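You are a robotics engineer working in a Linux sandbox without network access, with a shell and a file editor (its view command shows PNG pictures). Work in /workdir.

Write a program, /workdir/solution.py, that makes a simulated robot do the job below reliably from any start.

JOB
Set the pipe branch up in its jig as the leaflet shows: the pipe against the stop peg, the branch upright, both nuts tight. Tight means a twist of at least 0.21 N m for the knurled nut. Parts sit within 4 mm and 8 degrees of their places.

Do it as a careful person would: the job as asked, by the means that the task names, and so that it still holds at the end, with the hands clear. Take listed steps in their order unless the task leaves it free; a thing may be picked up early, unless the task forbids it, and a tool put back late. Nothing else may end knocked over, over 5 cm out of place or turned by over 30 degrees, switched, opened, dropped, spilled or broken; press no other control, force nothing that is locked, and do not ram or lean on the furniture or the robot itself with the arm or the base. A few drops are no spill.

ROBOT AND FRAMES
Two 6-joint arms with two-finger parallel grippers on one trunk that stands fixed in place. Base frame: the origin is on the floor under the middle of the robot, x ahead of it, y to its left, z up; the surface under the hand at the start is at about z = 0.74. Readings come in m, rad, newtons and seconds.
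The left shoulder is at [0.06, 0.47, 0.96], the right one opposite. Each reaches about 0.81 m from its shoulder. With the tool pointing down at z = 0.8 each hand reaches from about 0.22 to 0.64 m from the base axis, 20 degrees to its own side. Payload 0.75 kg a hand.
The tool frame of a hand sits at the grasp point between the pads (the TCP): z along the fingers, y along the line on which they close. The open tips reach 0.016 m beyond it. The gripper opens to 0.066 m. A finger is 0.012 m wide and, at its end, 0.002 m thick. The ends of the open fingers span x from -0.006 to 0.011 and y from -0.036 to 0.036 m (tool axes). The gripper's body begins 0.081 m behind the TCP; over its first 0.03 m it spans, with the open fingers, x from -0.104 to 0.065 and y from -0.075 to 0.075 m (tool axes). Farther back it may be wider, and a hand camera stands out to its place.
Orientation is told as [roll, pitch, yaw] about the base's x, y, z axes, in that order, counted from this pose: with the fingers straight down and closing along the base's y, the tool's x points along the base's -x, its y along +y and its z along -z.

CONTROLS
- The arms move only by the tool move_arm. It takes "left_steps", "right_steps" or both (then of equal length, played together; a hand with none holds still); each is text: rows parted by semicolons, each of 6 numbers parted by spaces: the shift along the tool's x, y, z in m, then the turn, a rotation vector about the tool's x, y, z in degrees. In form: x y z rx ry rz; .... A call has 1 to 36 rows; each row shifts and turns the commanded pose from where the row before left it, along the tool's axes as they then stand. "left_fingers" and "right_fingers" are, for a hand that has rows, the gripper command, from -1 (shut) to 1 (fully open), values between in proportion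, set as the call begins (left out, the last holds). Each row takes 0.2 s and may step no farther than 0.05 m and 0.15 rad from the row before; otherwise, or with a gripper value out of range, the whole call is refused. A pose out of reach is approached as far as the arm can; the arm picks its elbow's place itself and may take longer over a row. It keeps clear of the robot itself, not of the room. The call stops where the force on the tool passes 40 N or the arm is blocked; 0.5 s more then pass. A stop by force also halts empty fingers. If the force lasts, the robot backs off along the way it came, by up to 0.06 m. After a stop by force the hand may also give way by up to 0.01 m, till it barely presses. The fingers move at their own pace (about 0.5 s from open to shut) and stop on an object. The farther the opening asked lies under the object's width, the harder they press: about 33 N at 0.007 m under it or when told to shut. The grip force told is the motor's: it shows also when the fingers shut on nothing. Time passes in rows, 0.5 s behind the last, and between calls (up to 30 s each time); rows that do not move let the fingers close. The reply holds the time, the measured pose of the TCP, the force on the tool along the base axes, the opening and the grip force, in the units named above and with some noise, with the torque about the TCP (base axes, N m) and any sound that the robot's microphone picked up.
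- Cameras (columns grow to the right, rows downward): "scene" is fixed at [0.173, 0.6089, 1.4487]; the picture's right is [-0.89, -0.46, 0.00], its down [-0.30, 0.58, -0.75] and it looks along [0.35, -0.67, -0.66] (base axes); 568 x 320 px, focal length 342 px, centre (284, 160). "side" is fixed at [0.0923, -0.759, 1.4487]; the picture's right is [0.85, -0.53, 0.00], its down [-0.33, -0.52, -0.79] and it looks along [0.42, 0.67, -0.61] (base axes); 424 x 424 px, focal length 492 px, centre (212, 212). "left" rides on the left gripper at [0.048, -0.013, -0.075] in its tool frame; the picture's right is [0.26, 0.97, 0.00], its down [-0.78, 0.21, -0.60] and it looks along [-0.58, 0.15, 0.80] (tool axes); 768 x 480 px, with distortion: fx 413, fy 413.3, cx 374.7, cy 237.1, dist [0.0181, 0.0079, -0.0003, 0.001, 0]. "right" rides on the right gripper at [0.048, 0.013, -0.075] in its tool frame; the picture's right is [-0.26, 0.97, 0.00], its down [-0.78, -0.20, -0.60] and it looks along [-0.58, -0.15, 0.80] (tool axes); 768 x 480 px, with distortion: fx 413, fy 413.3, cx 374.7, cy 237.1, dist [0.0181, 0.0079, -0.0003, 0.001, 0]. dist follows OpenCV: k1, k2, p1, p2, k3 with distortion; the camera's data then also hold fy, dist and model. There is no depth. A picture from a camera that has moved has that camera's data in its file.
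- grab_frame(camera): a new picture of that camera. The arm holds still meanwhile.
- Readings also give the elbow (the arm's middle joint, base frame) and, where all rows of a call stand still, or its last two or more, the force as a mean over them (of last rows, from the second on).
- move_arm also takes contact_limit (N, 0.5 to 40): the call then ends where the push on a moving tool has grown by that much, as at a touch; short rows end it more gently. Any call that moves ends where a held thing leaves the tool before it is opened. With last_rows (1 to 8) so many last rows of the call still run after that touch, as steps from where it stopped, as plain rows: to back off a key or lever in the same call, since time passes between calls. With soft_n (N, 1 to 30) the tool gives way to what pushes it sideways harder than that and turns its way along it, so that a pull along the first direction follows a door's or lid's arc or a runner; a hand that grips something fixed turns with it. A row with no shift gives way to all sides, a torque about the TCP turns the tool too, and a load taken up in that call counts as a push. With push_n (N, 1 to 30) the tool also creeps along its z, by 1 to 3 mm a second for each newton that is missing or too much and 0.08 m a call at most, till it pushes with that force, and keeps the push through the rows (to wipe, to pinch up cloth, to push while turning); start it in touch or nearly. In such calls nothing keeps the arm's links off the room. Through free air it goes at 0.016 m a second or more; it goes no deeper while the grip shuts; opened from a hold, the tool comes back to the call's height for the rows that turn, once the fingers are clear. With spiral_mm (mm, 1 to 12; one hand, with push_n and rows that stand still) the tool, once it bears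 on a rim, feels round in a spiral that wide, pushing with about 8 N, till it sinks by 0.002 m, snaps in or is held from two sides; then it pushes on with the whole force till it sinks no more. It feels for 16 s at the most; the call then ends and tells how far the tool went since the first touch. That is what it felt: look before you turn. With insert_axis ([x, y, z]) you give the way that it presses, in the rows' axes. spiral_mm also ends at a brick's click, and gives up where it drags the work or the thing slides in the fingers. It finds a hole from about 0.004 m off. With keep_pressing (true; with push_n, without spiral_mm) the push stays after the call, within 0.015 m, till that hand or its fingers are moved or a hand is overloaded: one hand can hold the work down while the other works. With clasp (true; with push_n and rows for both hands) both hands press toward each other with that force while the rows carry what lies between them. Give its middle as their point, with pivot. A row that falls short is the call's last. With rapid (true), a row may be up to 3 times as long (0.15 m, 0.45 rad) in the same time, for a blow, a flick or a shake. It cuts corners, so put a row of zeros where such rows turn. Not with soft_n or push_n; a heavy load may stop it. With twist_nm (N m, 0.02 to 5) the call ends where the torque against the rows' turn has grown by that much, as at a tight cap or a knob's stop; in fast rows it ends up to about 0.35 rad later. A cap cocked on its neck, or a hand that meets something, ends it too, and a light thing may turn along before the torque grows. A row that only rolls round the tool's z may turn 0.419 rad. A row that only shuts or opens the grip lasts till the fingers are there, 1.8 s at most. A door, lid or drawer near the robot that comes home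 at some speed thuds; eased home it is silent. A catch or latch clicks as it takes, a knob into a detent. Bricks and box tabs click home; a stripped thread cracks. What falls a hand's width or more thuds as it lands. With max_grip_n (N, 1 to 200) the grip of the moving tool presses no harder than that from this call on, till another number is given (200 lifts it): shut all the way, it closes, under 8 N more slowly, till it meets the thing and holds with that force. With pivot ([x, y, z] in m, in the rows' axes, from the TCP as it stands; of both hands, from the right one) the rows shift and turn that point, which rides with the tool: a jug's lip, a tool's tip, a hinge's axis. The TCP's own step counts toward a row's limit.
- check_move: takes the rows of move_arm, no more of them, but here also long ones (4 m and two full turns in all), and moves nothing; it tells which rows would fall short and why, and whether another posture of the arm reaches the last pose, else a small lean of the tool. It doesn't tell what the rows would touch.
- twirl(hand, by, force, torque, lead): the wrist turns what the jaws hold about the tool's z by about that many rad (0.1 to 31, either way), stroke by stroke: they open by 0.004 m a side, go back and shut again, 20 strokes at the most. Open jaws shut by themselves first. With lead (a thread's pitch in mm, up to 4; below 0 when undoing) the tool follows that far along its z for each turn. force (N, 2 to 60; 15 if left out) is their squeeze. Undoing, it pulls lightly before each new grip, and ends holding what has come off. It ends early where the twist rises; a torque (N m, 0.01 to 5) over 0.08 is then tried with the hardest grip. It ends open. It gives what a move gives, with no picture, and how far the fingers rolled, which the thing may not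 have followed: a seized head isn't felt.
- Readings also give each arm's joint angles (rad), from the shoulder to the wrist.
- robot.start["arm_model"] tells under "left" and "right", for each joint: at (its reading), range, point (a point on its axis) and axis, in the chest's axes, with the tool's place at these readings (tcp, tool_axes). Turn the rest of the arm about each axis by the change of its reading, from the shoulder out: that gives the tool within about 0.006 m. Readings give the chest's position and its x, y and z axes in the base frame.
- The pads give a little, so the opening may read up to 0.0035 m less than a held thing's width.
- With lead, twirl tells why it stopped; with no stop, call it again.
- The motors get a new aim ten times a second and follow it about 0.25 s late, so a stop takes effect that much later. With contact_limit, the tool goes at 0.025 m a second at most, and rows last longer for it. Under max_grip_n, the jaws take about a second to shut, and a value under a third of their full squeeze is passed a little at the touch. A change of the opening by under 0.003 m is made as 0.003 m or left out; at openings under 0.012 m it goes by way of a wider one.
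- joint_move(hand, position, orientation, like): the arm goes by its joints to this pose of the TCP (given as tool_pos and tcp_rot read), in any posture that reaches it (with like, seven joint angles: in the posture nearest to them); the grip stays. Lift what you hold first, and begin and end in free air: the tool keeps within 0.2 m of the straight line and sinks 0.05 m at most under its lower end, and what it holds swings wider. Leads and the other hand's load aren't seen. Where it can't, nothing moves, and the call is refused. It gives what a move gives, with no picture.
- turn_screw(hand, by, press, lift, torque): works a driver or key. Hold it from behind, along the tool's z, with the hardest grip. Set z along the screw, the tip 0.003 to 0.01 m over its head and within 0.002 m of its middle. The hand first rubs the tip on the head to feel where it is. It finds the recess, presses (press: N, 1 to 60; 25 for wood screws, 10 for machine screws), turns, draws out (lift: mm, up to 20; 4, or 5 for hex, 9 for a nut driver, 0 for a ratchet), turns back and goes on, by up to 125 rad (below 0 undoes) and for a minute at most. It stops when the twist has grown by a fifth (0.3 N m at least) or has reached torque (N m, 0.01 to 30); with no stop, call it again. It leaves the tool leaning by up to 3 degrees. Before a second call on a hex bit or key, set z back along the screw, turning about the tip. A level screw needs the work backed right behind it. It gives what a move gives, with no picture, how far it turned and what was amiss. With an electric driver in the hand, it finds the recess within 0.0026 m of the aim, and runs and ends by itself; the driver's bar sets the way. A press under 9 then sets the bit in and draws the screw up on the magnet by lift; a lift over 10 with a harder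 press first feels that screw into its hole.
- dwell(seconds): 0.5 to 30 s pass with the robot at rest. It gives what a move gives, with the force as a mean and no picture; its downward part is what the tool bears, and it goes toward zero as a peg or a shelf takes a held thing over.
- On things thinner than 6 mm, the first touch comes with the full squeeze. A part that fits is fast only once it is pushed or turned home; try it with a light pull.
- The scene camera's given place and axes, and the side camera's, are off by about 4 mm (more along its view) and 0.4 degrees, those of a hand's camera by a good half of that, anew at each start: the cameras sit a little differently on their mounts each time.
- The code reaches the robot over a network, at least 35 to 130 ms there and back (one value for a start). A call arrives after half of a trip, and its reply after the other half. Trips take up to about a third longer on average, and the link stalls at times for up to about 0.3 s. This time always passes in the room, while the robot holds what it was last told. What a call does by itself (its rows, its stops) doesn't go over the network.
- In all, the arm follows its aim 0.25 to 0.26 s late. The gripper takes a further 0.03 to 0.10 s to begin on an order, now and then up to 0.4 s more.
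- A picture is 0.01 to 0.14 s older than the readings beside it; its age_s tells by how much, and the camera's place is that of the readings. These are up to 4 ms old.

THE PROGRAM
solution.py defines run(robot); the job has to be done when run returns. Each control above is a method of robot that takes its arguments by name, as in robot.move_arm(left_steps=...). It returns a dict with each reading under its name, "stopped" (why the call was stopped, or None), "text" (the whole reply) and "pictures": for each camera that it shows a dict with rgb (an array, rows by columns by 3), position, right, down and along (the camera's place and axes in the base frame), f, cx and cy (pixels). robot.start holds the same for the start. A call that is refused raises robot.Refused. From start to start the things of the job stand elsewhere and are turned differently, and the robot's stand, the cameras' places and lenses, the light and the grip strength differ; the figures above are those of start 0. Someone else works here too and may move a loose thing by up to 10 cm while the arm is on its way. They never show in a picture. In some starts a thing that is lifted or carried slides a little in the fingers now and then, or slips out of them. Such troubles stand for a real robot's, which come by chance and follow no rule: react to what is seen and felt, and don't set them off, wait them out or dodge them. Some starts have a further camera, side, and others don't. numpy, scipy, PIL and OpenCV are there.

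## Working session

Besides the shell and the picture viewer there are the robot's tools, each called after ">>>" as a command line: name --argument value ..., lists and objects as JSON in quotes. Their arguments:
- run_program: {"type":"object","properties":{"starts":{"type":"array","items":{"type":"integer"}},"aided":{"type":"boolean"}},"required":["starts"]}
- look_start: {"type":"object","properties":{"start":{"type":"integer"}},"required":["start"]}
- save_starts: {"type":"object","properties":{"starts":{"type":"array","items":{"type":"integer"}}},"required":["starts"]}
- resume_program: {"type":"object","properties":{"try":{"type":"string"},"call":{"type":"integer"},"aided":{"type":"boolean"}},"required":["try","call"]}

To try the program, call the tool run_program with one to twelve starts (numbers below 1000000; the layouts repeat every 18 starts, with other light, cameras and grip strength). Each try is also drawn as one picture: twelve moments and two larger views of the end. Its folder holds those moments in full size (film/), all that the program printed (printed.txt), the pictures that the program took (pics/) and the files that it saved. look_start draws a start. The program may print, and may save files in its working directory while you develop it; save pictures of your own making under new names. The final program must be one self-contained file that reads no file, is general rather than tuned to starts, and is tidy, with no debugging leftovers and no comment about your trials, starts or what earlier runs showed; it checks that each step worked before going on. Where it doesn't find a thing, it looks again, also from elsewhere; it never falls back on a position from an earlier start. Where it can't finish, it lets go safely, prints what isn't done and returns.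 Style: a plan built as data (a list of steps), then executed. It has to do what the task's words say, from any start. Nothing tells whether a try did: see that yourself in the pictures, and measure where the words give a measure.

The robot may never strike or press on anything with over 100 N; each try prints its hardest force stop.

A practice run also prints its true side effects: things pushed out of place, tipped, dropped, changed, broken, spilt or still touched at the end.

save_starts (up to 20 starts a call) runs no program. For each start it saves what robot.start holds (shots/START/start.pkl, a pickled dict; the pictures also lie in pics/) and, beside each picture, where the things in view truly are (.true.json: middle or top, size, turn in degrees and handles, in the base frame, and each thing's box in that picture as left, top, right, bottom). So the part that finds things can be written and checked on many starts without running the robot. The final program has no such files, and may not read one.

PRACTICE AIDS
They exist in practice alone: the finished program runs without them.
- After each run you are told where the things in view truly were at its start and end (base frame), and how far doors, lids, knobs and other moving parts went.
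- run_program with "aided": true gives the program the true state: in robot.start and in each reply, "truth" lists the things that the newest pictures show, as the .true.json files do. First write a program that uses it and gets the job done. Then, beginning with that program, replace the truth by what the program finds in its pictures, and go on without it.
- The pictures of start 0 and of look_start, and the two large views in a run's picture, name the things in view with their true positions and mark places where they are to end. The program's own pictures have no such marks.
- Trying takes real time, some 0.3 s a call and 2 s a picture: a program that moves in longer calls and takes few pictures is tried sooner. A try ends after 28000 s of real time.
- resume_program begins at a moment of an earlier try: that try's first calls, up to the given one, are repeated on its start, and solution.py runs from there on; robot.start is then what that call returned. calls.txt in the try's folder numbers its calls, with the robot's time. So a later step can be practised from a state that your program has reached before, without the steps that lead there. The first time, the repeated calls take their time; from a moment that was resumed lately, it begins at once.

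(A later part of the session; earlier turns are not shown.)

```bash
cd /workdir; for d in runs/039_start*; do echo "## $d"; awk '/STEP 7|STEP 8|STEP 9/{ if(n){for(i=(n>9?n-9:1);i<=n;i++) if(a[i] !~ /->0 at/) print a[i]}; n=0; print $3,$4,$5,$6,$7 } /NUT circle/{n++; a[n]=$0}' $d/log.txt | sed -E 's/ +/ /g' | cut -c1-120; done | head -150
```

```text
## runs/039_start55
===== STEP 7 right nut
 507 1048.2 NUT circle 0->-75 at -73.3 Mz 0.45 None [ 34.9 -59.3 101.6] tilt15 roll-0 lag [2.8 1.8 8. ] F [-6.5 -4.4 -0.
 510 1057.6 NUT circle 0->-34 at -10.0 Mz -0.04 stopped in row 12 (right hand): the torque grew by the amount asked; the
 514 1065.0 NUT circle 0->-34 at -10.9 Mz -0.04 stopped in row 12 (right hand): the torque grew by the amount asked; the
 517 1074.0 NUT circle 0->-34 at -33.8 Mz 0.04 None [ 34.5 -59.7 101.9] tilt15 roll0 lag [ 5.5 3.4 31. ] F [-1.3 0.5 -7.
 520 1086.0 NUT circle 0->-34 at -34.0 Mz 0.07 None [ 35.1 -59.7 102.4] tilt15 roll-0 lag [ 4.9 3.8 31. ] F [7.3 5.4 0.6
===== STEP 8 left nut
 660 1530.9 NUT circle 0->-60 at -20.3 Mz -0.02 stopped in row 16 (left hand): the torque grew by the amount asked; the 
 664 1536.7 NUT circle 0->-34 at -0.9 Mz 0.12 stopped in row 7 (left hand): the torque grew by the amount asked; the com
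 669 1549.2 NUT circle 0->-34 at -33.2 Mz 0.30 None [ 35.5 60.6 104.1] tilt38 roll-1 lag [ 4.8 -2.8 33.1] F [ 5.4 -6.1 -
 673 1555.9 NUT circle 0->-34 at -0.6 Mz 0.07 stopped in row 7 (left hand): the torque grew by the amount asked; the com
 677 1560.9 NUT circle 0->-34 at -0.8 Mz 0.14 stopped in row 7 (left hand): the torque grew by the amount asked; the com
===== STEP 9 branch pipe
## runs/039_start56
===== STEP 7 right nut
 542 1071.9 NUT circle 0->-75 at -74.6 Mz 0.05 None [ 35.9 -59.8 103.2] tilt23 roll-0 lag [1.5 2.9 7.9] F [-5.7 -6.6 1.6
 545 1090.3 NUT circle 0->-75 at -59.2 Mz 0.08 stopped in row 35 (right hand): the torque grew by the amount asked; the 
 549 1097.0 NUT circle 0->-34 at 0.2 Mz 0.01 stopped in row 6 (right hand): the torque grew by the amount asked; the com
 552 1105.5 NUT circle 0->-34 at -32.6 Mz 0.39 None [ 35.9 -60.2 100.3] tilt23 roll-1 lag [ 3.8 4.6 34.8] F [ 7.9 5.5 -0
 556 1111.4 NUT circle 0->-34 at -0.3 Mz 0.09 stopped in row 7 (right hand): the torque grew by the amount asked; the co
===== STEP 8 left nut
 663 1514.4 NUT circle 0->-75 at -74.4 Mz 0.18 None [ 36.2 60.6 103.2] tilt30 roll-0 lag [ 3.4 -1.4 7. ] F [-5.7 3.2 1. 
 666 1522.8 NUT circle 0->-75 at -0.7 Mz 0.11 stopped in row 7 (left hand): the torque grew by the amount asked; the com
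 670 1528.0 NUT circle 0->-34 at -0.7 Mz 0.00 stopped in row 7 (left hand): the torque grew by the amount asked; the com
 674 1537.1 NUT circle 0->-34 at -30.9 Mz -0.02 stopped in row 19 (left hand): the torque grew by the amount asked; the 
 678 1543.4 NUT circle 0->-34 at -0.5 Mz 0.14 stopped in row 7 (left hand): the torque grew by the amount asked; the com
===== STEP 9 branch pipe
## runs/039_start57
===== STEP 7 right nut
 567 1172.8 NUT circle 0->-75 at -74.0 Mz 0.28 None [ 35.4 -59. 101. ] tilt23 roll-0 lag [2.2 2.3 8.1] F [-5.8 -6.1 1.5]
 570 1180.5 NUT circle 0->-75 at -0.0 Mz 0.06 stopped in row 7 (right hand): the torque grew by the amount asked; the co
 577 1192.7 NUT circle 0->-34 at -0.1 Mz 0.01 stopped in row 7 (right hand): the torque grew by the amount asked; the co
 581 1197.6 NUT circle 0->-34 at -0.6 Mz 0.05 stopped in row 5 (right hand): the torque grew by the amount asked; the co
 585 1202.7 NUT circle 0->-34 at -0.1 Mz 0.01 stopped in row 6 (right hand): the torque grew by the amount asked; the co
===== STEP 8 left nut
 697 1588.5 NUT circle 0->-75 at -74.8 Mz 0.03 None [ 36.3 60.4 103.3] tilt30 roll0 lag [ 3.9 -1.4 7.7] F [-9.9 6.7 2.6]
 701 1607.0 NUT circle 0->-75 at -73.2 Mz 0.40 None [ 36.7 60.2 102.3] tilt30 roll-1 lag [ 3.4 -1.6 8.4] F [-10.3 6.3 1.
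 704 1616.8 NUT circle 0->-34 at -9.3 Mz 0.17 stopped in row 12 (left hand): the torque grew by the amount asked; the co
 708 1624.2 NUT circle 0->-34 at -10.1 Mz 0.12 stopped in row 12 (left hand): the torque grew by the amount asked; the c
 712 1631.3 NUT circle 0->-34 at -9.3 Mz 0.16 stopped in row 12 (left hand): the torque grew by the amount asked; the co
===== STEP 9 branch pipe
## runs/039_start58
===== STEP 7 right nut
 537 1140.7 NUT circle 0->-60 at -60.3 Mz -0.02 None [ 37. -58.9 101. ] tilt37 roll-0 lag [ 3.1 -1.6 11.2] F [-5. 4.4 7.
 540 1155.8 NUT circle 0->-60 at -59.3 Mz 0.45 None [ 36.5 -60.9 101.4] tilt38 roll-0 lag [ 2.8 -0.2 10. ] F [-7.5 5.6 1
 543 1163.0 NUT circle 0->-34 at -0.2 Mz -0.03 stopped in row 7 (left hand): the torque grew by the amount asked; the co
 546 1170.4 NUT circle 0->-34 at -33.7 Mz 0.39 None [ 36.4 -60.8 104.3] tilt38 roll-1 lag [ 4.9 -2.4 35.3] F [ 2.8 -3.8 
 550 1178.3 NUT circle 0->-34 at -3.7 Mz 0.06 stopped in row 10 (left hand): the torque grew by the amount asked; the co
===== STEP 8 left nut
 650 1532.1 NUT circle 0->-75 at -75.0 Mz 0.01 None [ 35.9 62.2 103. ] tilt23 roll-0 lag [ 3.9 -2.8 7. ] F [-8.2 5.1 2.2
 654 1549.4 NUT circle 0->-75 at -74.0 Mz 0.34 None [ 37.2 60.3 101. ] tilt22 roll-0 lag [ 3.2 -1.5 9.1] F [-8.4 4.7 1.6
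 657 1559.1 NUT circle 0->-34 at -14.4 Mz 0.03 stopped in row 14 (left hand): the torque grew by the amount asked; the c
 661 1567.7 NUT circle 0->-34 at -17.5 Mz 0.09 stopped in row 15 (left hand): the torque grew by the amount asked; the c
 665 1575.6 NUT circle 0->-34 at -18.6 Mz -0.02 stopped in row 15 (left hand): the torque grew by the amount asked; the 
===== STEP 9 branch pipe
## runs/039_start59
===== STEP 7 right nut
 544 1164.9 NUT circle 0->-60 at -60.2 Mz 0.17 None [ 35.9 -59. 101.7] tilt45 roll-0 lag [ 3.6 -2.3 10.1] F [-11. 8.8 2.
 548 1175.3 NUT circle 0->-60 at -12.1 Mz 0.09 stopped in row 13 (left hand): the torque grew by the amount asked; the c
 552 1183.9 NUT circle 0->-34 at -13.2 Mz -0.04 stopped in row 13 (left hand): the torque grew by the amount asked; the 
 556 1192.3 NUT circle 0->-34 at -15.5 Mz -0.04 stopped in row 14 (left hand): the torque grew by the amount asked; the 
 560 1201.8 NUT circle 0->-34 at -17.2 Mz 0.17 stopped in row 15 (left hand): the torque grew by the amount asked; the c
===== STEP 8 left nut
 671 1579.8 NUT circle 0->-75 at -73.9 Mz 0.25 None [ 36.6 59.4 104.2] tilt23 roll-0 lag [ 3.3 -0.5 6. ] F [-6.9 5. 1.9]
 674 1591.3 NUT circle 0->-75 at -20.7 Mz -0.05 stopped in row 17 (left hand): the torque grew by the amount asked; the 
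 678 1597.1 NUT circle 0->-34 at -0.7 Mz -0.06 stopped in row 8 (left hand): the torque grew by the amount asked; the co
 682 1605.8 NUT circle 0->-34 at -25.3 Mz -0.10 stopped in row 17 (left hand): the torque grew by the amount asked; the 
 686 1615.3 NUT circle 0->-34 at -27.6 Mz 0.10 stopped in row 18 (left hand): the torque grew by the amount asked; the c
===== STEP 9 branch pipe
## runs/039_start60
===== STEP 7 right nut
 618 1280.3 NUT circle 0->-34 at -14.0 Mz -0.01 stopped in row 13 (right hand): the torque grew by the amount asked; the
 621 1288.8 NUT circle 0->-34 at -34.0 Mz 0.11 None [ 36. -60. 100.1] tilt23 roll-0 lag [ 4. 4.4 34.9] F [ 7.4 4.8 -1. ]
 624 1298.1 NUT circle 0->-34 at -33.9 Mz 0.10 None [ 35.7 -60.1 100.4] tilt22 roll-0 lag [ 4.3 4.5 34.5] F [ 3.1 1.9 -4
 627 1306.9 NUT circle 0->-34 at -34.0 Mz 0.11 None [ 35.3 -60.2 99.8] tilt22 roll0 lag [ 4.2 4.7 35.2] F [ 7.1 5.4 -1.9
 630 1315.8 NUT circle 0->-34 at -33.8 Mz 0.10 None [ 35.4 -59.7 99.9] tilt22 roll0 lag [ 3.7 4.5 35. ] F [ 6.9 5.2 -3. 
===== STEP 8 left nut
 746 1725.4 NUT circle 0->-34 at -20.6 Mz 0.08 stopped in row 16 (left hand): the torque grew by the amount asked; the c
 749 1734.8 NUT circle 0->-34 at -33.6 Mz 0.17 None [ 36.5 60.5 101.1] tilt30 roll-0 lag [ 5. -3. 34.7] F [ 4.6 -3.3 -2.
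 752 1745.7 NUT circle 0->-34 at -33.8 Mz 0.18 None [ 36.1 60.3 100.5] tilt30 roll-0 lag [ 4.9 -3. 34.8] F [ 4.1 -4.6 -0
 755 1756.5 NUT circle 0->-34 at -33.8 Mz 0.20 None [ 36.1 60.4 100.6] tilt30 roll-0 lag [ 4.7 -3. 34.1] F [ 6.9 -6.1 -2
 758 1766.2 NUT circle 0->-34 at -33.9 Mz 0.19 None [ 36.7 59.9 100.9] tilt30 roll-0 lag [ 4.8 -2.8 34.1] F [ 6.4 -5.7 -
===== STEP 9 branch pipe
## runs/039_start61
===== STEP 9 branch pipe
===== STEP 7 right nut
 546 1084.7 NUT circle 0->-75 at -74.2 Mz 0.17 None [ 35.8 -59.3 102.4] tilt8 roll-0 lag [2.3 2.5 6.2] F [-6.2 -5.8 0.5]
 549 1096.8 NUT circle 0->-75 at -27.7 Mz 0.03 stopped in row 17 (right hand): the torque grew by the amount asked; the 
 553 1102.7 NUT circle 0->-34 at -0.6 Mz 0.04 stopped in row 7 (right hand): the torque grew by the amount asked; the co
 556 1111.4 NUT circle 0->-34 at -32.9 Mz 0.30 None [ 35.6 -59.3 102.6] tilt8 roll-1 lag [ 4. 3.1 27.5] F [ 3.7 3.1 -6.1
 560 1117.6 NUT circle 0->-34 at -0.7 Mz -0.04 stopped in row 7 (right hand): the torque grew by the amount asked; the c
===== STEP 8 left nut
 678 1525.6 NUT circle 0->-75 at -74.0 Mz 0.39 None [ 34.4 60.5 102.4] tilt30 roll-0 lag [2.1 3.4 7.6] F [-8.2 -9.8 3. ]
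 681 1536.7 NUT circle 0->-34 at -13.0 Mz 0.16 stopped in row 13 (right hand): the torque grew by the amount asked; the 
 684 1545.3 NUT circle 0->-34 at -33.3 Mz 0.18 None [ 34.7 61.1 103. ] tilt30 roll-0 lag [ 3.1 4.5 32.1] F [ 4.9 5.9 -2.
 687 1555.3 NUT circle 0->-34 at -33.8 Mz 0.19 None [ 35.1 60.2 102.4] tilt30 roll-0 lag [ 3.3 4.5 32.5] F [ 3.3 3.2 -5.
 691 1564.7 NUT circle 0->-34 at -22.2 Mz 0.08 stopped in row 16 (right hand): the torque grew by the amount asked; the 
===== STEP 9 branch pipe
## runs/039_start62
===== STEP 7 right nut
 529 1123.9 NUT circle 0->-75 at -32.2 Mz -0.02 stopped in row 19 (right hand): the torque grew by the amount asked; the
 533 1131.0 NUT circle 0->-34 at -0.7 Mz -0.07 stopped in row 7 (right hand): the torque grew by the amount asked; the c
 538 1143.5 NUT circle 0->-34 at -33.9 Mz 0.06 None [ 35.8 -58.9 103.2] tilt30 roll-0 lag [ 3.3 3.3 31.2] F [ 7.4 4.9 -1
 542 1152.7 NUT circle 0->-34 at -10.0 Mz 0.05 stopped in row 12 (right hand): the torque grew by the amount asked; the 
 546 1160.4 NUT circle 0->-34 at -10.6 Mz 0.00 stopped in row 12 (right hand): the torque grew by the amount asked; the 
===== STEP 8 left nut
 657 1559.0 NUT circle 0->-75 at -75.2 Mz 0.05 None [ 35.8 61.3 102.7] tilt30 roll-0 lag [ 3.5 -2.7 7.7] F [-10.5 8.4 2.
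 661 1577.0 NUT circle 0->-75 at -74.0 Mz 0.30 None [ 36.7 60.8 101.1] tilt30 roll-0 lag [ 3.2 -1.6 10.2] F [-10.7 7. 2.
 664 1587.2 NUT circle 0->-34 at -13.9 Mz 0.12 stopped in row 14 (left hand): the torque grew by the amount asked; the c
 668 1595.4 NUT circle 0->-34 at -15.7 Mz 0.04 stopped in row 14 (left hand): the torque grew by the amount asked; the c
 672 1604.2 NUT circle 0->-34 at -16.3 Mz 0.05 stopped in row 14 (left hand): the torque grew by the amount asked; the c
===== STEP 9 branch pipe
## runs/039_start63
===== STEP 7 right nut
 527 1068.1 NUT circle 0->-75 at -74.9 Mz 0.08 None [ 34.5 -59.3 101.9] tilt30 roll0 lag [3. 3. 8.6] F [-7.9 -7.4 2.2] w
 531 1085.4 NUT circle 0->-75 at -74.1 Mz 0.36 None [ 35. -59.4 101.1] tilt30 roll-1 lag [3. 2.4 9.2] F [-7.4 -7.7 2.3] 
 534 1096.5 NUT circle 0->-34 at -13.0 Mz 0.00 stopped in row 14 (right hand): the torque grew by the amount asked; the 
 538 1104.7 NUT circle 0->-34 at -16.9 Mz 0.12 stopped in row 14 (right hand): the torque grew by the amount asked; the 
 542 1113.5 NUT circle 0->-34 at -21.5 Mz 0.05 stopped in row 16 (right hand): the torque grew by the amount asked; the 
===== STEP 8 left nut
 648 1489.4 NUT circle 0->-75 at -75.0 Mz 0.14 None [ 36.1 61.8 102.8] tilt30 roll-0 lag [ 4. -2.3 7.4] F [-10. 6.5 1.6]
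 652 1507.0 NUT circle 0->-75 at -74.3 Mz 0.38 None [ 36.6 60.1 102.2] tilt30 roll-0 lag [ 3.3 -1. 8. ] F [-8.6 4.6 0.8]
 655 1517.9 NUT circle 0->-34 at -16.9 Mz 0.09 stopped in row 15 (left hand): the torque grew by the amount asked; the c
 659 1526.5 NUT circle 0->-34 at -18.1 Mz 0.15 stopped in row 15 (left hand): the torque grew by the amount asked; the c
 663 1533.4 NUT circle 0->-34 at -1.4 Mz 0.02 stopped in row 8 (left hand): the torque grew by the amount asked; the com
===== STEP 9 branch pipe
```

```bash
cd /workdir; for s in 60 55; do echo "## $s"; grep -E 'STEP 7|STEP 8|STEP 9|NUT circle 0->|fingers 0 grip' runs/039_start$s/log.txt | sed -n '/STEP 7/,/STEP 9/p' | sed -E 's/ +/ /g; s/stopped in row ([0-9]+) .*measured one/STOP\1/' | cut -c1-150 | awk '/STEP/{if(n){for(i=1;i<=n;i++) if(i<3|| i>n-12) print a[i]}; n=0; print; next}{n++;a[n]=$0}'; done; cat runs/039_start60/printed.txt | head; ls runs/039_start60
```

```text
## 60
 508 851.6 ===== STEP 7 right nut (real 1070 s, cpu 151 s)
 523 879.9 fingers 0 grip 21.9 -> [-192.2 55.6 12.9] tilt22 roll-0 lag [0.3 3.8 6.4] F [0.4 0.4 3.9] w 28.3
 541 904.0 NUT circle 0->0 at 0.3 Mz -0.04 None [ 36.3 -59.8 109.4] tilt22 roll-0 lag [1.4 2.8 9.8] F [-7.1 -4.7 -0.4] w 44.4
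 597 1173.3 NUT circle 0->-75 at -74.6 Mz 0.05 None [ 34.7 -58.8 103.1] tilt22 roll0 lag [2.9 2.3 8.6] F [-9.4 -8.8 1.7] w 28.3
 599 1184.6 NUT circle 0->-75 at -74.9 Mz 0.09 None [ 35.5 -58.5 104.2] tilt23 roll0 lag [2.5 2.1 7.3] F [-7.7 -6.3 1. ] w 29.0
 602 1201.6 NUT circle 0->-75 at -74.9 Mz 0.06 None [ 35.1 -59.4 103.1] tilt22 roll-0 lag [2.8 1.9 7.5] F [-9.8 -8.7 2.6] w 28.3
 605 1216.8 NUT circle 0->-75 at -74.6 Mz 0.05 None [ 35.5 -58.8 102.3] tilt22 roll0 lag [2.3 2. 8.4] F [-5.6 -5.9 -0.6] w 28.3
 609 1231.9 NUT circle 0->-75 at -74.6 Mz 0.07 None [ 34.8 -58.9 101.2] tilt22 roll0 lag [2.8 2.6 8.5] F [-6.4 -6.6 0.3] w 29.0
 612 1251.8 NUT circle 0->-75 at -73.6 Mz 0.25 None [ 37.5 -58.5 106.1] tilt23 roll-0 lag [0.4 2. 5. ] F [-4.2 -5. 1.9] w 28.7
 615 1269.1 NUT circle 0->-75 at -74.0 Mz 0.30 None [ 37.2 -58.4 103.8] tilt23 roll-0 lag [0.6 1.8 6.4] F [ 0.3 -1.3 1. ] w 28.7
 618 1280.3 NUT circle 0->-34 at -14.0 Mz -0.01 STOP13 [ 36.1 -59.5 102.2] tilt23 roll-1 lag [ 3.6 2.8 22. ] F [-2.4 -1. -3.3] w 28.3
 621 1288.8 NUT circle 0->-34 at -34.0 Mz 0.11 None [ 36. -60. 100.1] tilt23 roll-0 lag [ 4. 4.4 34.9] F [ 7.4 4.8 -1. ] w 29.0
 624 1298.1 NUT circle 0->-34 at -33.9 Mz 0.10 None [ 35.7 -60.1 100.4] tilt22 roll-0 lag [ 4.3 4.5 34.5] F [ 3.1 1.9 -4.4] w 29.0
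 627 1306.9 NUT circle 0->-34 at -34.0 Mz 0.11 None [ 35.3 -60.2 99.8] tilt22 roll0 lag [ 4.2 4.7 35.2] F [ 7.1 5.4 -1.9] w 29.0
 630 1315.8 NUT circle 0->-34 at -33.8 Mz 0.10 None [ 35.4 -59.7 99.9] tilt22 roll0 lag [ 3.7 4.5 35. ] F [ 6.9 5.2 -3. ] w 29.0
 636 1325.3 ===== STEP 8 left nut (real 1576 s, cpu 162 s)
 650 1350.9 fingers 0 grip 22.0 -> [ 0.5 325.5 12.3] tilt29 roll0 lag [ 3.3 -1.9 5.2] F [-1.9 0.8 1.4] w 28.7
 668 1375.5 NUT circle 0->0 at -0.1 Mz 0.02 None [ 35.7 59.4 110.1] tilt30 roll-0 lag [ 5. -2.3 34.7] F [ 5.1 -6.1 -0.4] w 44.4
 724 1626.4 NUT circle 0->-75 at -74.8 Mz 0.06 None [ 35.9 60.5 102.1] tilt30 roll-0 lag [ 3.3 -2.1 8.9] F [-10. 6.8 2.5] w 28.3
 726 1636.0 NUT circle 0->-75 at -74.8 Mz 0.03 None [ 36.2 61.9 102.6] tilt30 roll0 lag [ 3.9 -2.4 8.4] F [-9.1 6.6 2.5] w 29.0
 729 1653.2 NUT circle 0->-75 at -75.0 Mz 0.07 None [ 35.8 61.4 103.2] tilt30 roll-0 lag [ 3.9 -2.4 7.3] F [-9.6 7.7 3.1] w 28.3
 732 1670.1 NUT circle 0->-75 at -74.8 Mz 0.06 None [ 36.4 60.2 102.6] tilt30 roll0 lag [ 3.6 -1. 8.1] F [-7.2 4.1 1.7] w 28.3
 736 1687.0 NUT circle 0->-75 at -75.0 Mz 0.07 None [ 36.6 60.1 103.6] tilt30 roll-0 lag [ 3.2 -1.5 7.3] F [-9. 6.1 3.9] w 28.3
 739 1706.1 NUT circle 0->-75 at -74.2 Mz 0.20 None [ 36.7 59.7 103.8] tilt30 roll-1 lag [ 3.5 -0.7 7.3] F [-4.9 3.6 1.8] w 28.3
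 742 1716.6 NUT circle 0->-75 at -18.0 Mz 0.02 STOP14 [ 35.7 59.7 101. ] tilt30 roll-1 lag [ 3.6 -2.4 21.2] F [ 0.4 -1.6 -3. ] w 28.3
 746 1725.4 NUT circle 0->-34 at -20.6 Mz 0.08 STOP16 [ 36.7 59.4 101.2] tilt30 roll-1 lag [ 3.2 -3.7 21.9] F [ 1.5 -0.8 -5.1] w 28.7
 749 1734.8 NUT circle 0->-34 at -33.6 Mz 0.17 None [ 36.5 60.5 101.1] tilt30 roll-0 lag [ 5. -3. 34.7] F [ 4.6 -3.3 -2.9] w 29.0
 752 1745.7 NUT circle 0->-34 at -33.8 Mz 0.18 None [ 36.1 60.3 100.5] tilt30 roll-0 lag [ 4.9 -3. 34.8] F [ 4.1 -4.6 -0.1] w 29.0
 755 1756.5 NUT circle 0->-34 at -33.8 Mz 0.20 None [ 36.1 60.4 100.6] tilt30 roll-0 lag [ 4.7 -3. 34.1] F [ 6.9 -6.1 -2.1] w 29.0
 758 1766.2 NUT circle 0->-34 at -33.9 Mz 0.19 None [ 36.7 59.9 100.9] tilt30 roll-0 lag [ 4.8 -2.8 34.1] F [ 6.4 -5.7 -1.1] w 29.0
 764 1775.3 ===== STEP 9 branch pipe (real 2054 s, cpu 174 s)
## 55
 406 665.6 ===== STEP 7 right nut (real 926 s, cpu 129 s)
 421 695.2 fingers 0 grip 33.1 -> [-192.4 141.9 11.5] tilt15 roll-0 lag [0. 3.9 7.2] F [-2. -5.6 2.5] w 28.8
 438 718.4 NUT circle 0->0 at -0.2 Mz 0.03 None [ 36.5 -61.9 108.6] tilt15 roll-0 lag [ 5. 3.1 33.9] F [ 7. 4.2 -1.1] w 43.7
 487 949.9 NUT circle 0->-75 at -74.7 Mz 0.05 None [ 35. -59. 104.3] tilt15 roll-0 lag [3.1 2.1 7.8] F [-10.4 -8.2 0.5] w 29.0
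 489 962.2 NUT circle 0->-75 at -74.9 Mz 0.08 None [ 34.9 -59.3 102.3] tilt15 roll-0 lag [3.1 2. 8.8] F [-9.7 -7.2 0.4] w 28.3
 491 973.0 NUT circle 0->-75 at -74.3 Mz 0.06 None [ 33.9 -58.8 103.8] tilt15 roll0 lag [3.7 1.9 6.9] F [-11.5 -7.5 1.6] w 28.8
 494 984.8 NUT circle 0->-75 at -74.3 Mz 0.09 None [ 33.8 -59.2 102.2] tilt15 roll-0 lag [3.7 1.8 7.6] F [-6.1 -3.8 3. ] w 28.5
 497 999.6 NUT circle 0->-75 at -74.9 Mz 0.00 None [ 34.9 -59.3 103.2] tilt15 roll-0 lag [3. 1.9 6.9] F [-1.5 -0.8 4.2] w 28.6
 500 1014.2 NUT circle 0->-75 at -74.6 Mz 0.08 None [ 34.3 -58.9 104.3] tilt15 roll0 lag [3.9 1.9 6.3] F [-10.2 -5.9 2.8] w 28.3
 503 1030.8 NUT circle 0->-75 at -74.4 Mz 0.06 None [ 34.6 -59.1 102.2] tilt15 roll0 lag [3.2 2. 7.7] F [-7.7 -4.2 1.3] w 29.0
 507 1048.2 NUT circle 0->-75 at -73.3 Mz 0.45 None [ 34.9 -59.3 101.6] tilt15 roll-0 lag [2.8 1.8 8. ] F [-6.5 -4.4 -0.8] w 28.5
 510 1057.6 NUT circle 0->-34 at -10.0 Mz -0.04 STOP12 [ 35.4 -59.2 101.2] tilt15 roll-0 lag [ 3.9 2.7 20.6] F [-2.5 -0.1 -4.8] w 28.3
 514 1065.0 NUT circle 0->-34 at -10.9 Mz -0.04 STOP12 [ 34.9 -59.7 101.4] tilt15 roll-0 lag [ 4.3 2.5 20.8] F [ 2.2 1. -6.3] w 28.3
 517 1074.0 NUT circle 0->-34 at -33.8 Mz 0.04 None [ 34.5 -59.7 101.9] tilt15 roll0 lag [ 5.5 3.4 31. ] F [-1.3 0.5 -7.4] w 28.6
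 520 1086.0 NUT circle 0->-34 at -34.0 Mz 0.07 None [ 35.1 -59.7 102.4] tilt15 roll-0 lag [ 4.9 3.8 31. ] F [7.3 5.4 0.6] w 28.6
 526 1096.7 ===== STEP 8 left nut (real 1394 s, cpu 140 s)
 540 1123.3 fingers 0 grip 32.7 -> [-103.8 133. 12. ] tilt37 roll0 lag [ 2.9 -2.9 5.8] F [-1.3 1.4 2.8] w 28.3
 576 1160.3 NUT circle 0->0 at -0.2 Mz 0.10 None [ 35. 59.9 109.9] tilt37 roll0 lag [ 5.4 -3.3 38.6] F [ 6.4 -8.6 -1.2] w 44.3
 643 1440.6 NUT circle 0->-60 at -60.2 Mz 0.07 None [ 36.3 60.1 103.2] tilt37 roll0 lag [ 3.5 -1.5 9.7] F [-10. 7.5 2. ] w 28.3
 645 1449.6 NUT circle 0->-60 at -59.8 Mz 0.09 None [ 36.1 60.3 102.4] tilt37 roll0 lag [ 3.4 -1.3 9.6] F [-5.9 3.2 1. ] w 28.3
 647 1459.4 NUT circle 0->-60 at -60.2 Mz 0.05 None [ 36. 60.1 103.9] tilt37 roll0 lag [ 3.3 -1.6 8.9] F [-9.8 7.5 2.4] w 28.3
 650 1474.8 NUT circle 0->-60 at -59.7 Mz 0.11 None [ 35.9 60.7 102.5] tilt37 roll0 lag [ 3.8 -2.2 10.6] F [-10.3 8. 2.2] w 28.3
 652 1489.8 NUT circle 0->-60 at -59.9 Mz 0.09 None [ 36.1 60.6 102.8] tilt37 roll0 lag [ 3.2 -2.2 10. ] F [-12.5 9.1 0.6] w 28.3
 654 1505.0 NUT circle 0->-60 at -59.8 Mz 0.09 None [ 35.7 60.8 101.2] tilt37 roll0 lag [ 3.3 -2. 9.9] F [-7.2 5.6 1.4] w 28.3
 656 1519.4 NUT circle 0->-60 at -60.4 Mz 0.06 None [ 36.3 60.5 101.5] tilt37 roll0 lag [ 3.3 -1.8 9.9] F [-10.2 7.6 2.3] w 28.3
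 660 1530.9 NUT circle 0->-60 at -20.3 Mz -0.02 STOP16 [ 36.1 60.7 100.7] tilt37 roll-0 lag [ 3.7 -3.4 24.2] F [ 3.6 -3.2 -5.4] w 28.3
 664 1536.7 NUT circle 0->-34 at -0.9 Mz 0.12 STOP7 [ 37.1 60.1 102.3] tilt37 roll-0 lag [ 3.5 -3.4 25.3] F [ 1.3 -1.5 -3.4] w 28.8
 669 1549.2 NUT circle 0->-34 at -33.2 Mz 0.30 None [ 35.5 60.6 104.1] tilt38 roll-1 lag [ 4.8 -2.8 33.1] F [ 5.4 -6.1 -8.8] w 28.5
 673 1555.9 NUT circle 0->-34 at -0.6 Mz 0.07 STOP7 [ 35.3 60.5 100.9] tilt37 roll-0 lag [ 2.9 -3.4 24.2] F [ 1.6 -0.9 -3.4] w 28.3
 677 1560.9 NUT circle 0->-34 at -0.8 Mz 0.14 STOP7 [ 36.5 60. 102.8] tilt37 roll-0 lag [ 3. -3.4 24.4] F [ 2.7 -0.6 -3.5] w 28.3
 683 1568.9 ===== STEP 9 branch pipe (real 1871 s, cpu 154 s)
The pipe branch is set up in its jig.
calls.txt
film
film.png
leads.pkl
log.txt
marks.pkl
pics
printed.txt
solution.py
state0.pkl
state1.pkl
state10.pkl
state2.pkl
state3.pkl
state4.pkl
state5.pkl
state6.pkl
state7.pkl
state8.pkl
state9.pkl
```

```bash
cd /workdir; for s in 60 55 61; do echo "## $s"; grep -E 'STEP 7|STEP 8|STEP 9|NUT circle 0->|nut 0\.[0-9]+\(' runs/039_start$s/log.txt | sed -n '/STEP 7/,/STEP 9/p' | sed -E 's/ +/ /g; s/stopped in row ([0-9]+) .*measured one/STOP\1/; s/step \[.*\| truth//; s/ tilt[0-9]+ roll.*lag/ lag/' | cut -c1-130 | awk '/STEP/{if(n){for(i=1;i<=n;i++) if(i>n-17) print a[i]}; n=0; print; next}{n++;a[n]=$0}'; done; grep -h "fingers 0 grip" runs/03[5-9]_start*/log.txt | awk '{print int($6/2)*2}' | sort -n | uniq -c
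```

```text
## 60
 508 851.6 ===== STEP 7 right nut (real 1070 s, cpu 151 s)
 602 1201.6 NUT circle 0->-75 at -74.9 Mz 0.06 None [ 35.1 -59.4 103.1] lag [2.8 1.9 7.5] F [-9.8 -8.7 2.6] w 28.3
 605 1216.8 NUT circle 0->-75 at -74.6 Mz 0.05 None [ 35.5 -58.8 102.3] lag [2.3 2. 8.4] F [-5.6 -5.9 -0.6] w 28.3
 607 1221.9 [607] nut 0.62(222)  knurled nut [ 36. -60. 98.] err [ 0.1 -0.1 -0.4] yaw -107.0 tilt 0
 609 1231.9 NUT circle 0->-75 at -74.6 Mz 0.07 None [ 34.8 -58.9 101.2] lag [2.8 2.6 8.5] F [-6.4 -6.6 0.3] w 29.0
 612 1251.8 NUT circle 0->-75 at -73.6 Mz 0.25 None [ 37.5 -58.5 106.1] lag [0.4 2. 5. ] F [-4.2 -5. 1.9] w 28.7
 615 1269.1 NUT circle 0->-75 at -74.0 Mz 0.30 None [ 37.2 -58.4 103.8] lag [0.6 1.8 6.4] F [ 0.3 -1.3 1. ] w 28.7
 618 1280.3 NUT circle 0->-34 at -14.0 Mz -0.01 STOP13 [ 36.1 -59.5 102.2] lag [ 3.6 2.8 22. ] F [-2.4 -1. -3.3] w 28.3
 620 1282.5 [620] nut 0.59(223)  knurled nut [ 36. -60. 97.] err [ 0.1 -0.1 0.2] yaw 137.0 tilt 0
 621 1288.8 NUT circle 0->-34 at -34.0 Mz 0.11 None [ 36. -60. 100.1] lag [ 4. 4.4 34.9] F [ 7.4 4.8 -1. ] w 29.0
 623 1291.8 [623] nut 0.59(222)  knurled nut [ 36. -60. 97.] err [ 0.1 -0.2 0.2] yaw 137.0 tilt 0
 624 1298.1 NUT circle 0->-34 at -33.9 Mz 0.10 None [ 35.7 -60.1 100.4] lag [ 4.3 4.5 34.5] F [ 3.1 1.9 -4.4] w 29.0
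 626 1301.1 [626] nut 0.60(223)  knurled nut [ 36. -60. 97.] err [ 0.1 -0.1 0.2] yaw 136.0 tilt 0
 627 1306.9 NUT circle 0->-34 at -34.0 Mz 0.11 None [ 35.3 -60.2 99.8] lag [ 4.2 4.7 35.2] F [ 7.1 5.4 -1.9] w 29.0
 629 1310.0 [629] nut 0.60(220)  knurled nut [ 36. -60. 97.] err [ 0.1 -0.1 0.2] yaw 136.0 tilt 0
 630 1315.8 NUT circle 0->-34 at -33.8 Mz 0.10 None [ 35.4 -59.7 99.9] lag [ 3.7 4.5 35. ] F [ 6.9 5.2 -3. ] w 29.0
 632 1318.8 [632] nut 0.60(219)  knurled nut [ 36. -60. 97.] err [ 0.1 -0.2 0.2] yaw 135.0 tilt 0
 636 1325.3 [636] nut 0.52(160)  knurled nut [ 36. -60. 97.] err [ 0.1 -0.2 0.2] yaw 135.0 tilt 0
 636 1325.3 ===== STEP 8 left nut (real 1576 s, cpu 162 s)
 732 1670.1 NUT circle 0->-75 at -74.8 Mz 0.06 None [ 36.4 60.2 102.6] lag [ 3.6 -1. 8.1] F [-7.2 4.1 1.7] w 28.3
 734 1674.5 [734] nut 0.66(231)  knurled nut [36. 60. 98.] err [ 0. 0. -0.4] yaw 178.0 tilt 0
 736 1687.0 NUT circle 0->-75 at -75.0 Mz 0.07 None [ 36.6 60.1 103.6] lag [ 3.2 -1.5 7.3] F [-9. 6.1 3.9] w 28.3
 739 1706.1 NUT circle 0->-75 at -74.2 Mz 0.20 None [ 36.7 59.7 103.8] lag [ 3.5 -0.7 7.3] F [-4.9 3.6 1.8] w 28.3
 742 1716.6 NUT circle 0->-75 at -18.0 Mz 0.02 STOP14 [ 35.7 59.7 101. ] lag [ 3.6 -2.4 21.2] F [ 0.4 -1.6 -3. ] w 28.3
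 744 1718.9 [744] nut 0.69(218)  knurled nut [36. 60. 97.] err [0.1 0.1 0.1] yaw 60.0 tilt 0
 746 1725.4 NUT circle 0->-34 at -20.6 Mz 0.08 STOP16 [ 36.7 59.4 101.2] lag [ 3.2 -3.7 21.9] F [ 1.5 -0.8 -5.1] w 28.7
 748 1727.8 [748] nut 0.68(221)  knurled nut [36. 60. 97.] err [0. 0.1 0.1] yaw 59.0 tilt 0
 749 1734.8 NUT circle 0->-34 at -33.6 Mz 0.17 None [ 36.5 60.5 101.1] lag [ 5. -3. 34.7] F [ 4.6 -3.3 -2.9] w 29.0
 751 1737.8 [751] nut 0.66(220)  knurled nut [36. 60. 97.] err [0. 0.1 0.1] yaw 58.0 tilt 0
 752 1745.7 NUT circle 0->-34 at -33.8 Mz 0.18 None [ 36.1 60.3 100.5] lag [ 4.9 -3. 34.8] F [ 4.1 -4.6 -0.1] w 29.0
 754 1748.7 [754] nut 0.69(219)  knurled nut [36. 60. 97.] err [0. 0.2 0.1] yaw 56.0 tilt 0
 755 1756.5 NUT circle 0->-34 at -33.8 Mz 0.20 None [ 36.1 60.4 100.6] lag [ 4.7 -3. 34.1] F [ 6.9 -6.1 -2.1] w 29.0
 757 1759.5 [757] nut 0.68(219)  knurled nut [36. 60. 97.] err [0.1 0.1 0.1] yaw 55.0 tilt 0
 758 1766.2 NUT circle 0->-34 at -33.9 Mz 0.19 None [ 36.7 59.9 100.9] lag [ 4.8 -2.8 34.1] F [ 6.4 -5.7 -1.1] w 29.0
 760 1769.2 [760] nut 0.66(220)  knurled nut [36. 60. 97.] err [ 0.1 -0. 0.1] yaw 55.0 tilt 0
 764 1775.3 [764] nut 0.62(160)  knurled nut [36. 60. 97.] err [0.1 0. 0.1] yaw 55.0 tilt 0
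 764 1775.3 ===== STEP 9 branch pipe (real 2054 s, cpu 174 s)
## 55
 406 665.6 ===== STEP 7 right nut (real 926 s, cpu 129 s)
 491 973.0 NUT circle 0->-75 at -74.3 Mz 0.06 None [ 33.9 -58.8 103.8] lag [3.7 1.9 6.9] F [-11.5 -7.5 1.6] w 28.8
 493 978.4 [493] nut 0.64(231)  knurled nut [ 36. -60. 99.] err [ 0.2 -0.1 -0.8] yaw -129.0 tilt 0
 494 984.8 NUT circle 0->-75 at -74.3 Mz 0.09 None [ 33.8 -59.2 102.2] lag [3.7 1.8 7.6] F [-6.1 -3.8 3. ] w 28.5
 497 999.6 NUT circle 0->-75 at -74.9 Mz 0.00 None [ 34.9 -59.3 103.2] lag [3. 1.9 6.9] F [-1.5 -0.8 4.2] w 28.6
 500 1014.2 NUT circle 0->-75 at -74.6 Mz 0.08 None [ 34.3 -58.9 104.3] lag [3.9 1.9 6.3] F [-10.2 -5.9 2.8] w 28.3
 503 1030.8 NUT circle 0->-75 at -74.4 Mz 0.06 None [ 34.6 -59.1 102.2] lag [3.2 2. 7.7] F [-7.7 -4.2 1.3] w 29.0
 505 1036.1 [505] nut 0.60(232)  knurled nut [ 36. -60. 97.] err [ 0.2 -0.1 0.3] yaw -73.0 tilt 0
 507 1048.2 NUT circle 0->-75 at -73.3 Mz 0.45 None [ 34.9 -59.3 101.6] lag [2.8 1.8 8. ] F [-6.5 -4.4 -0.8] w 28.5
 510 1057.6 NUT circle 0->-34 at -10.0 Mz -0.04 STOP12 [ 35.4 -59.2 101.2] lag [ 3.9 2.7 20.6] F [-2.5 -0.1 -4.8] w 28.3
 512 1059.8 [512] nut 0.57(232)  knurled nut [ 36. -60. 97.] err [ 0.1 -0.1 0.1] yaw -144.0 tilt 0
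 514 1065.0 NUT circle 0->-34 at -10.9 Mz -0.04 STOP12 [ 34.9 -59.7 101.4] lag [ 4.3 2.5 20.8] F [ 2.2 1. -6.3] w 28.3
 516 1067.3 [516] nut 0.58(232)  knurled nut [ 36. -60. 97.] err [ 0.1 -0.2 0.1] yaw -144.0 tilt 0
 517 1074.0 NUT circle 0->-34 at -33.8 Mz 0.04 None [ 34.5 -59.7 101.9] lag [ 5.5 3.4 31. ] F [-1.3 0.5 -7.4] w 28.6
 519 1078.2 [519] nut 0.57(233)  knurled nut [ 36. -60. 97.] err [ 0.1 -0.1 0.1] yaw -145.0 tilt 0
 520 1086.0 NUT circle 0->-34 at -34.0 Mz 0.07 None [ 35.1 -59.7 102.4] lag [ 4.9 3.8 31. ] F [7.3 5.4 0.6] w 28.6
 522 1089.8 [522] nut 0.58(234)  knurled nut [ 36. -60. 97.] err [ 0.1 -0.1 0.1] yaw -146.0 tilt 0
 526 1096.7 [526] nut 0.51(167)  knurled nut [ 36. -60. 97.] err [ 0.2 -0.2 0.1] yaw -146.0 tilt 0
 526 1096.7 ===== STEP 8 left nut (real 1394 s, cpu 140 s)
 649 1463.8 [649] nut 0.60(239)  knurled nut [36. 60. 98.] err [0. 0.1 0.1] yaw 119.0 tilt 0
 650 1474.8 NUT circle 0->-60 at -59.7 Mz 0.11 None [ 35.9 60.7 102.5] lag [ 3.8 -2.2 10.6] F [-10.3 8. 2.2] w 28.3
 652 1489.8 NUT circle 0->-60 at -59.9 Mz 0.09 None [ 36.1 60.6 102.8] lag [ 3.2 -2.2 10. ] F [-12.5 9.1 0.6] w 28.3
 654 1505.0 NUT circle 0->-60 at -59.8 Mz 0.09 None [ 35.7 60.8 101.2] lag [ 3.3 -2. 9.9] F [-7.2 5.6 1.4] w 28.3
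 656 1519.4 NUT circle 0->-60 at -60.4 Mz 0.06 None [ 36.3 60.5 101.5] lag [ 3.3 -1.8 9.9] F [-10.2 7.6 2.3] w 28.3
 658 1523.8 [658] nut 0.61(227)  knurled nut [36. 60. 97.] err [0.1 0. 0.3] yaw -120.0 tilt 0
 660 1530.9 NUT circle 0->-60 at -20.3 Mz -0.02 STOP16 [ 36.1 60.7 100.7] lag [ 3.7 -3.4 24.2] F [ 3.6 -3.2 -5.4] w 28.3
 662 1533.1 [662] nut 0.61(231)  knurled nut [36. 60. 97.] err [0.1 0. 0.2] yaw -140.0 tilt 0
 664 1536.7 NUT circle 0->-34 at -0.9 Mz 0.12 STOP7 [ 37.1 60.1 102.3] lag [ 3.5 -3.4 25.3] F [ 1.3 -1.5 -3.4] w 28.8
 666 1538.3 [666] nut 0.60(229)  knurled nut [36. 60. 97.] err [0.1 0.2 0.2] yaw -141.0 tilt 0
 669 1549.2 NUT circle 0->-34 at -33.2 Mz 0.30 None [ 35.5 60.6 104.1] lag [ 4.8 -2.8 33.1] F [ 5.4 -6.1 -8.8] w 28.5
 671 1552.2 [671] nut 0.60(228)  knurled nut [36. 60. 97.] err [0. 0.1 0.2] yaw -150.0 tilt 0
 673 1555.9 NUT circle 0->-34 at -0.6 Mz 0.07 STOP7 [ 35.3 60.5 100.9] lag [ 2.9 -3.4 24.2] F [ 1.6 -0.9 -3.4] w 28.3
 675 1557.6 [675] nut 0.61(230)  knurled nut [36. 60. 97.] err [-0. 0. 0.3] yaw -150.0 tilt 0
 677 1560.9 NUT circle 0->-34 at -0.8 Mz 0.14 STOP7 [ 36.5 60. 102.8] lag [ 3. -3.4 24.4] F [ 2.7 -0.6 -3.5] w 28.3
 679 1562.7 [679] nut 0.59(229)  knurled nut [36. 60. 97.] err [0.1 0.1 0.2] yaw -151.0 tilt 0
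 683 1568.9 [683] nut 0.52(168)  knurled nut [36. 60. 97.] err [0. 0.1 0.3] yaw -151.0 tilt 0
 683 1568.9 ===== STEP 9 branch pipe (real 1871 s, cpu 154 s)
## 61
 403 663.0 ===== STEP 7 right nut (real 921 s, cpu 135 s)
 531 1016.2 NUT circle 0->-75 at -74.6 Mz 0.04 None [ 35.2 -59.2 105.7] lag [3.2 2.5 4.9] F [-7.4 -5.6 1.1] w 29.0
 533 1022.1 [533] nut 0.54(244)  knurled nut [ 36. -60. 99.] err [ 0.2 -0.1 -0.5] yaw 178.0 tilt 0
 534 1027.4 NUT circle 0->-75 at -74.8 Mz 0.01 None [ 35. -59.7 104.6] lag [3.3 2.8 4.8] F [-8.6 -6.2 3.2] w 28.4
 536 1037.0 NUT circle 0->-75 at -74.6 Mz 0.02 None [ 35.2 -59.6 104.6] lag [3.2 2.5 5.3] F [-7.1 -5.7 4.8] w 29.0
 539 1052.9 NUT circle 0->-75 at -74.6 Mz 0.03 None [ 35.6 -59.2 104.1] lag [2.8 2.9 5.9] F [-7.4 -6.7 2.9] w 28.4
 542 1067.8 NUT circle 0->-75 at -74.8 Mz 0.01 None [ 35.7 -59.6 105. ] lag [3.1 2.6 4.3] F [-10. -7.4 4.1] w 29.0
 544 1072.4 [544] nut 0.54(246)  knurled nut [ 36. -60. 98.] err [ 0.1 -0.2 -0.4] yaw -117.0 tilt 0
 546 1084.7 NUT circle 0->-75 at -74.2 Mz 0.17 None [ 35.8 -59.3 102.4] lag [2.3 2.5 6.2] F [-6.2 -5.8 0.5] w 28.4
 549 1096.8 NUT circle 0->-75 at -27.7 Mz 0.03 STOP17 [ 35.3 -58.9 102.3] lag [ 4.1 3.2 19. ] F [ 1.8 0.7 -2.8] w 28.6
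 551 1099.4 [551] nut 0.52(244)  knurled nut [ 36. -60. 97.] err [ 0.1 -0.1 0.3] yaw 154.0 tilt 0
 553 1102.7 NUT circle 0->-34 at -0.6 Mz 0.04 STOP7 [ 35.4 -58.9 103.5] lag [ 3.3 2.9 18.6] F [ 2.1 1.8 -3.4] w 28.6
 555 1104.5 [555] nut 0.51(244)  knurled nut [ 36. -60. 97.] err [ 0.1 -0.2 0.3] yaw 154.0 tilt 0
 556 1111.4 NUT circle 0->-34 at -32.9 Mz 0.30 None [ 35.6 -59.3 102.6] lag [ 4. 3.1 27.5] F [ 3.7 3.1 -6.1] w 28.6
 558 1114.2 [558] nut 0.53(245)  knurled nut [ 36. -60. 97.] err [ 0.1 -0.1 0.2] yaw 152.0 tilt 0
 560 1117.6 NUT circle 0->-34 at -0.7 Mz -0.04 STOP7 [ 34.9 -58.9 101.2] lag [ 3.8 3.1 18.9] F [ 2.4 2. -4.1] w 28.6
 562 1119.2 [562] nut 0.54(244)  knurled nut [ 36. -60. 97.] err [ 0.2 -0.2 0.3] yaw 151.0 tilt 0
 566 1125.1 [566] nut 0.46(170)  knurled nut [ 36. -60. 97.] err [ 0.2 -0.2 0.3] yaw 151.0 tilt 0
 566 1125.1 ===== STEP 8 left nut (real 1397 s, cpu 155 s)
 662 1443.6 NUT circle 0->-75 at -74.8 Mz 0.05 None [ 34.4 60.7 103.9] lag [2.9 3. 8.3] F [-7.6 -8.7 2.8] w 29.0
 664 1449.0 [664] nut 0.63(235)  knurled nut [36. 60. 99.] err [ 0.2 -0.1 -0.7] yaw 85.0 tilt 0
 665 1455.0 NUT circle 0->-75 at -75.2 Mz 0.06 None [ 34.3 60.3 102.4] lag [2.3 3.3 8.2] F [ -7.4 -10.3 1.7] w 28.4
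 668 1472.8 NUT circle 0->-75 at -74.9 Mz 0.07 None [ 34.1 60.6 104.7] lag [3.2 2.8 6.9] F [-10.6 -12.2 4.5] w 28.8
 671 1490.8 NUT circle 0->-75 at -74.5 Mz 0.05 None [ 33.8 60.8 103.1] lag [3.3 3. 8.4] F [ -8.6 -10. 2.6] w 28.4
 674 1508.2 NUT circle 0->-75 at -74.9 Mz 0.08 None [ 34.4 60.6 102.6] lag [2.8 2.6 7.8] F [-11. -12.6 3.5] w 29.0
 676 1514.0 [676] nut 0.62(225)  knurled nut [36. 60. 97.] err [ 0.2 -0.1 0.2] yaw 150.0 tilt 0
 678 1525.6 NUT circle 0->-75 at -74.0 Mz 0.39 None [ 34.4 60.5 102.4] lag [2.1 3.4 7.6] F [-8.2 -9.8 3. ] w 28.6
 681 1536.7 NUT circle 0->-34 at -13.0 Mz 0.16 STOP13 [ 34.8 61.5 101.8] lag [ 3. 4. 22.3] F [ 1.9 1.7 -6.1] w 28.4
 683 1539.1 [683] nut 0.60(226)  knurled nut [36. 60. 97.] err [ 0.1 -0.1 -0. ] yaw 77.0 tilt 0
 684 1545.3 NUT circle 0->-34 at -33.3 Mz 0.18 None [ 34.7 61.1 103. ] lag [ 3.1 4.5 32.1] F [ 4.9 5.9 -2.8] w 29.0
 686 1548.3 [686] nut 0.62(224)  knurled nut [36. 60. 97.] err [ 0.1 -0.1 -0. ] yaw 73.0 tilt 0
 687 1555.3 NUT circle 0->-34 at -33.8 Mz 0.19 None [ 35.1 60.2 102.4] lag [ 3.3 4.5 32.5] F [ 3.3 3.2 -5.4] w 29.3
 689 1558.2 [689] nut 0.61(226)  knurled nut [36. 60. 97.] err [ 0.1 -0.1 -0. ] yaw 71.0 tilt 0
 691 1564.7 NUT circle 0->-34 at -22.2 Mz 0.08 STOP16 [ 35.2 61.1 101. ] lag [ 3.5 3.3 21.5] F [ 2.7 3.8 -2.9] w 28.6
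 693 1567.1 [693] nut 0.60(225)  knurled nut [36. 60. 97.] err [ 0.2 -0.1 -0. ] yaw 70.0 tilt 0
 697 1573.2 [697] nut 0.50(166)  knurled nut [36. 60. 97.] err [ 0.1 -0.1 0. ] yaw 70.0 tilt 0
 697 1573.2 ===== STEP 9 branch pipe (real 1845 s, cpu 166 s)
      3 16
      2 18
     42 20
     75 22
     99 24
     39 26
     12 28
     36 30
    330 32
```

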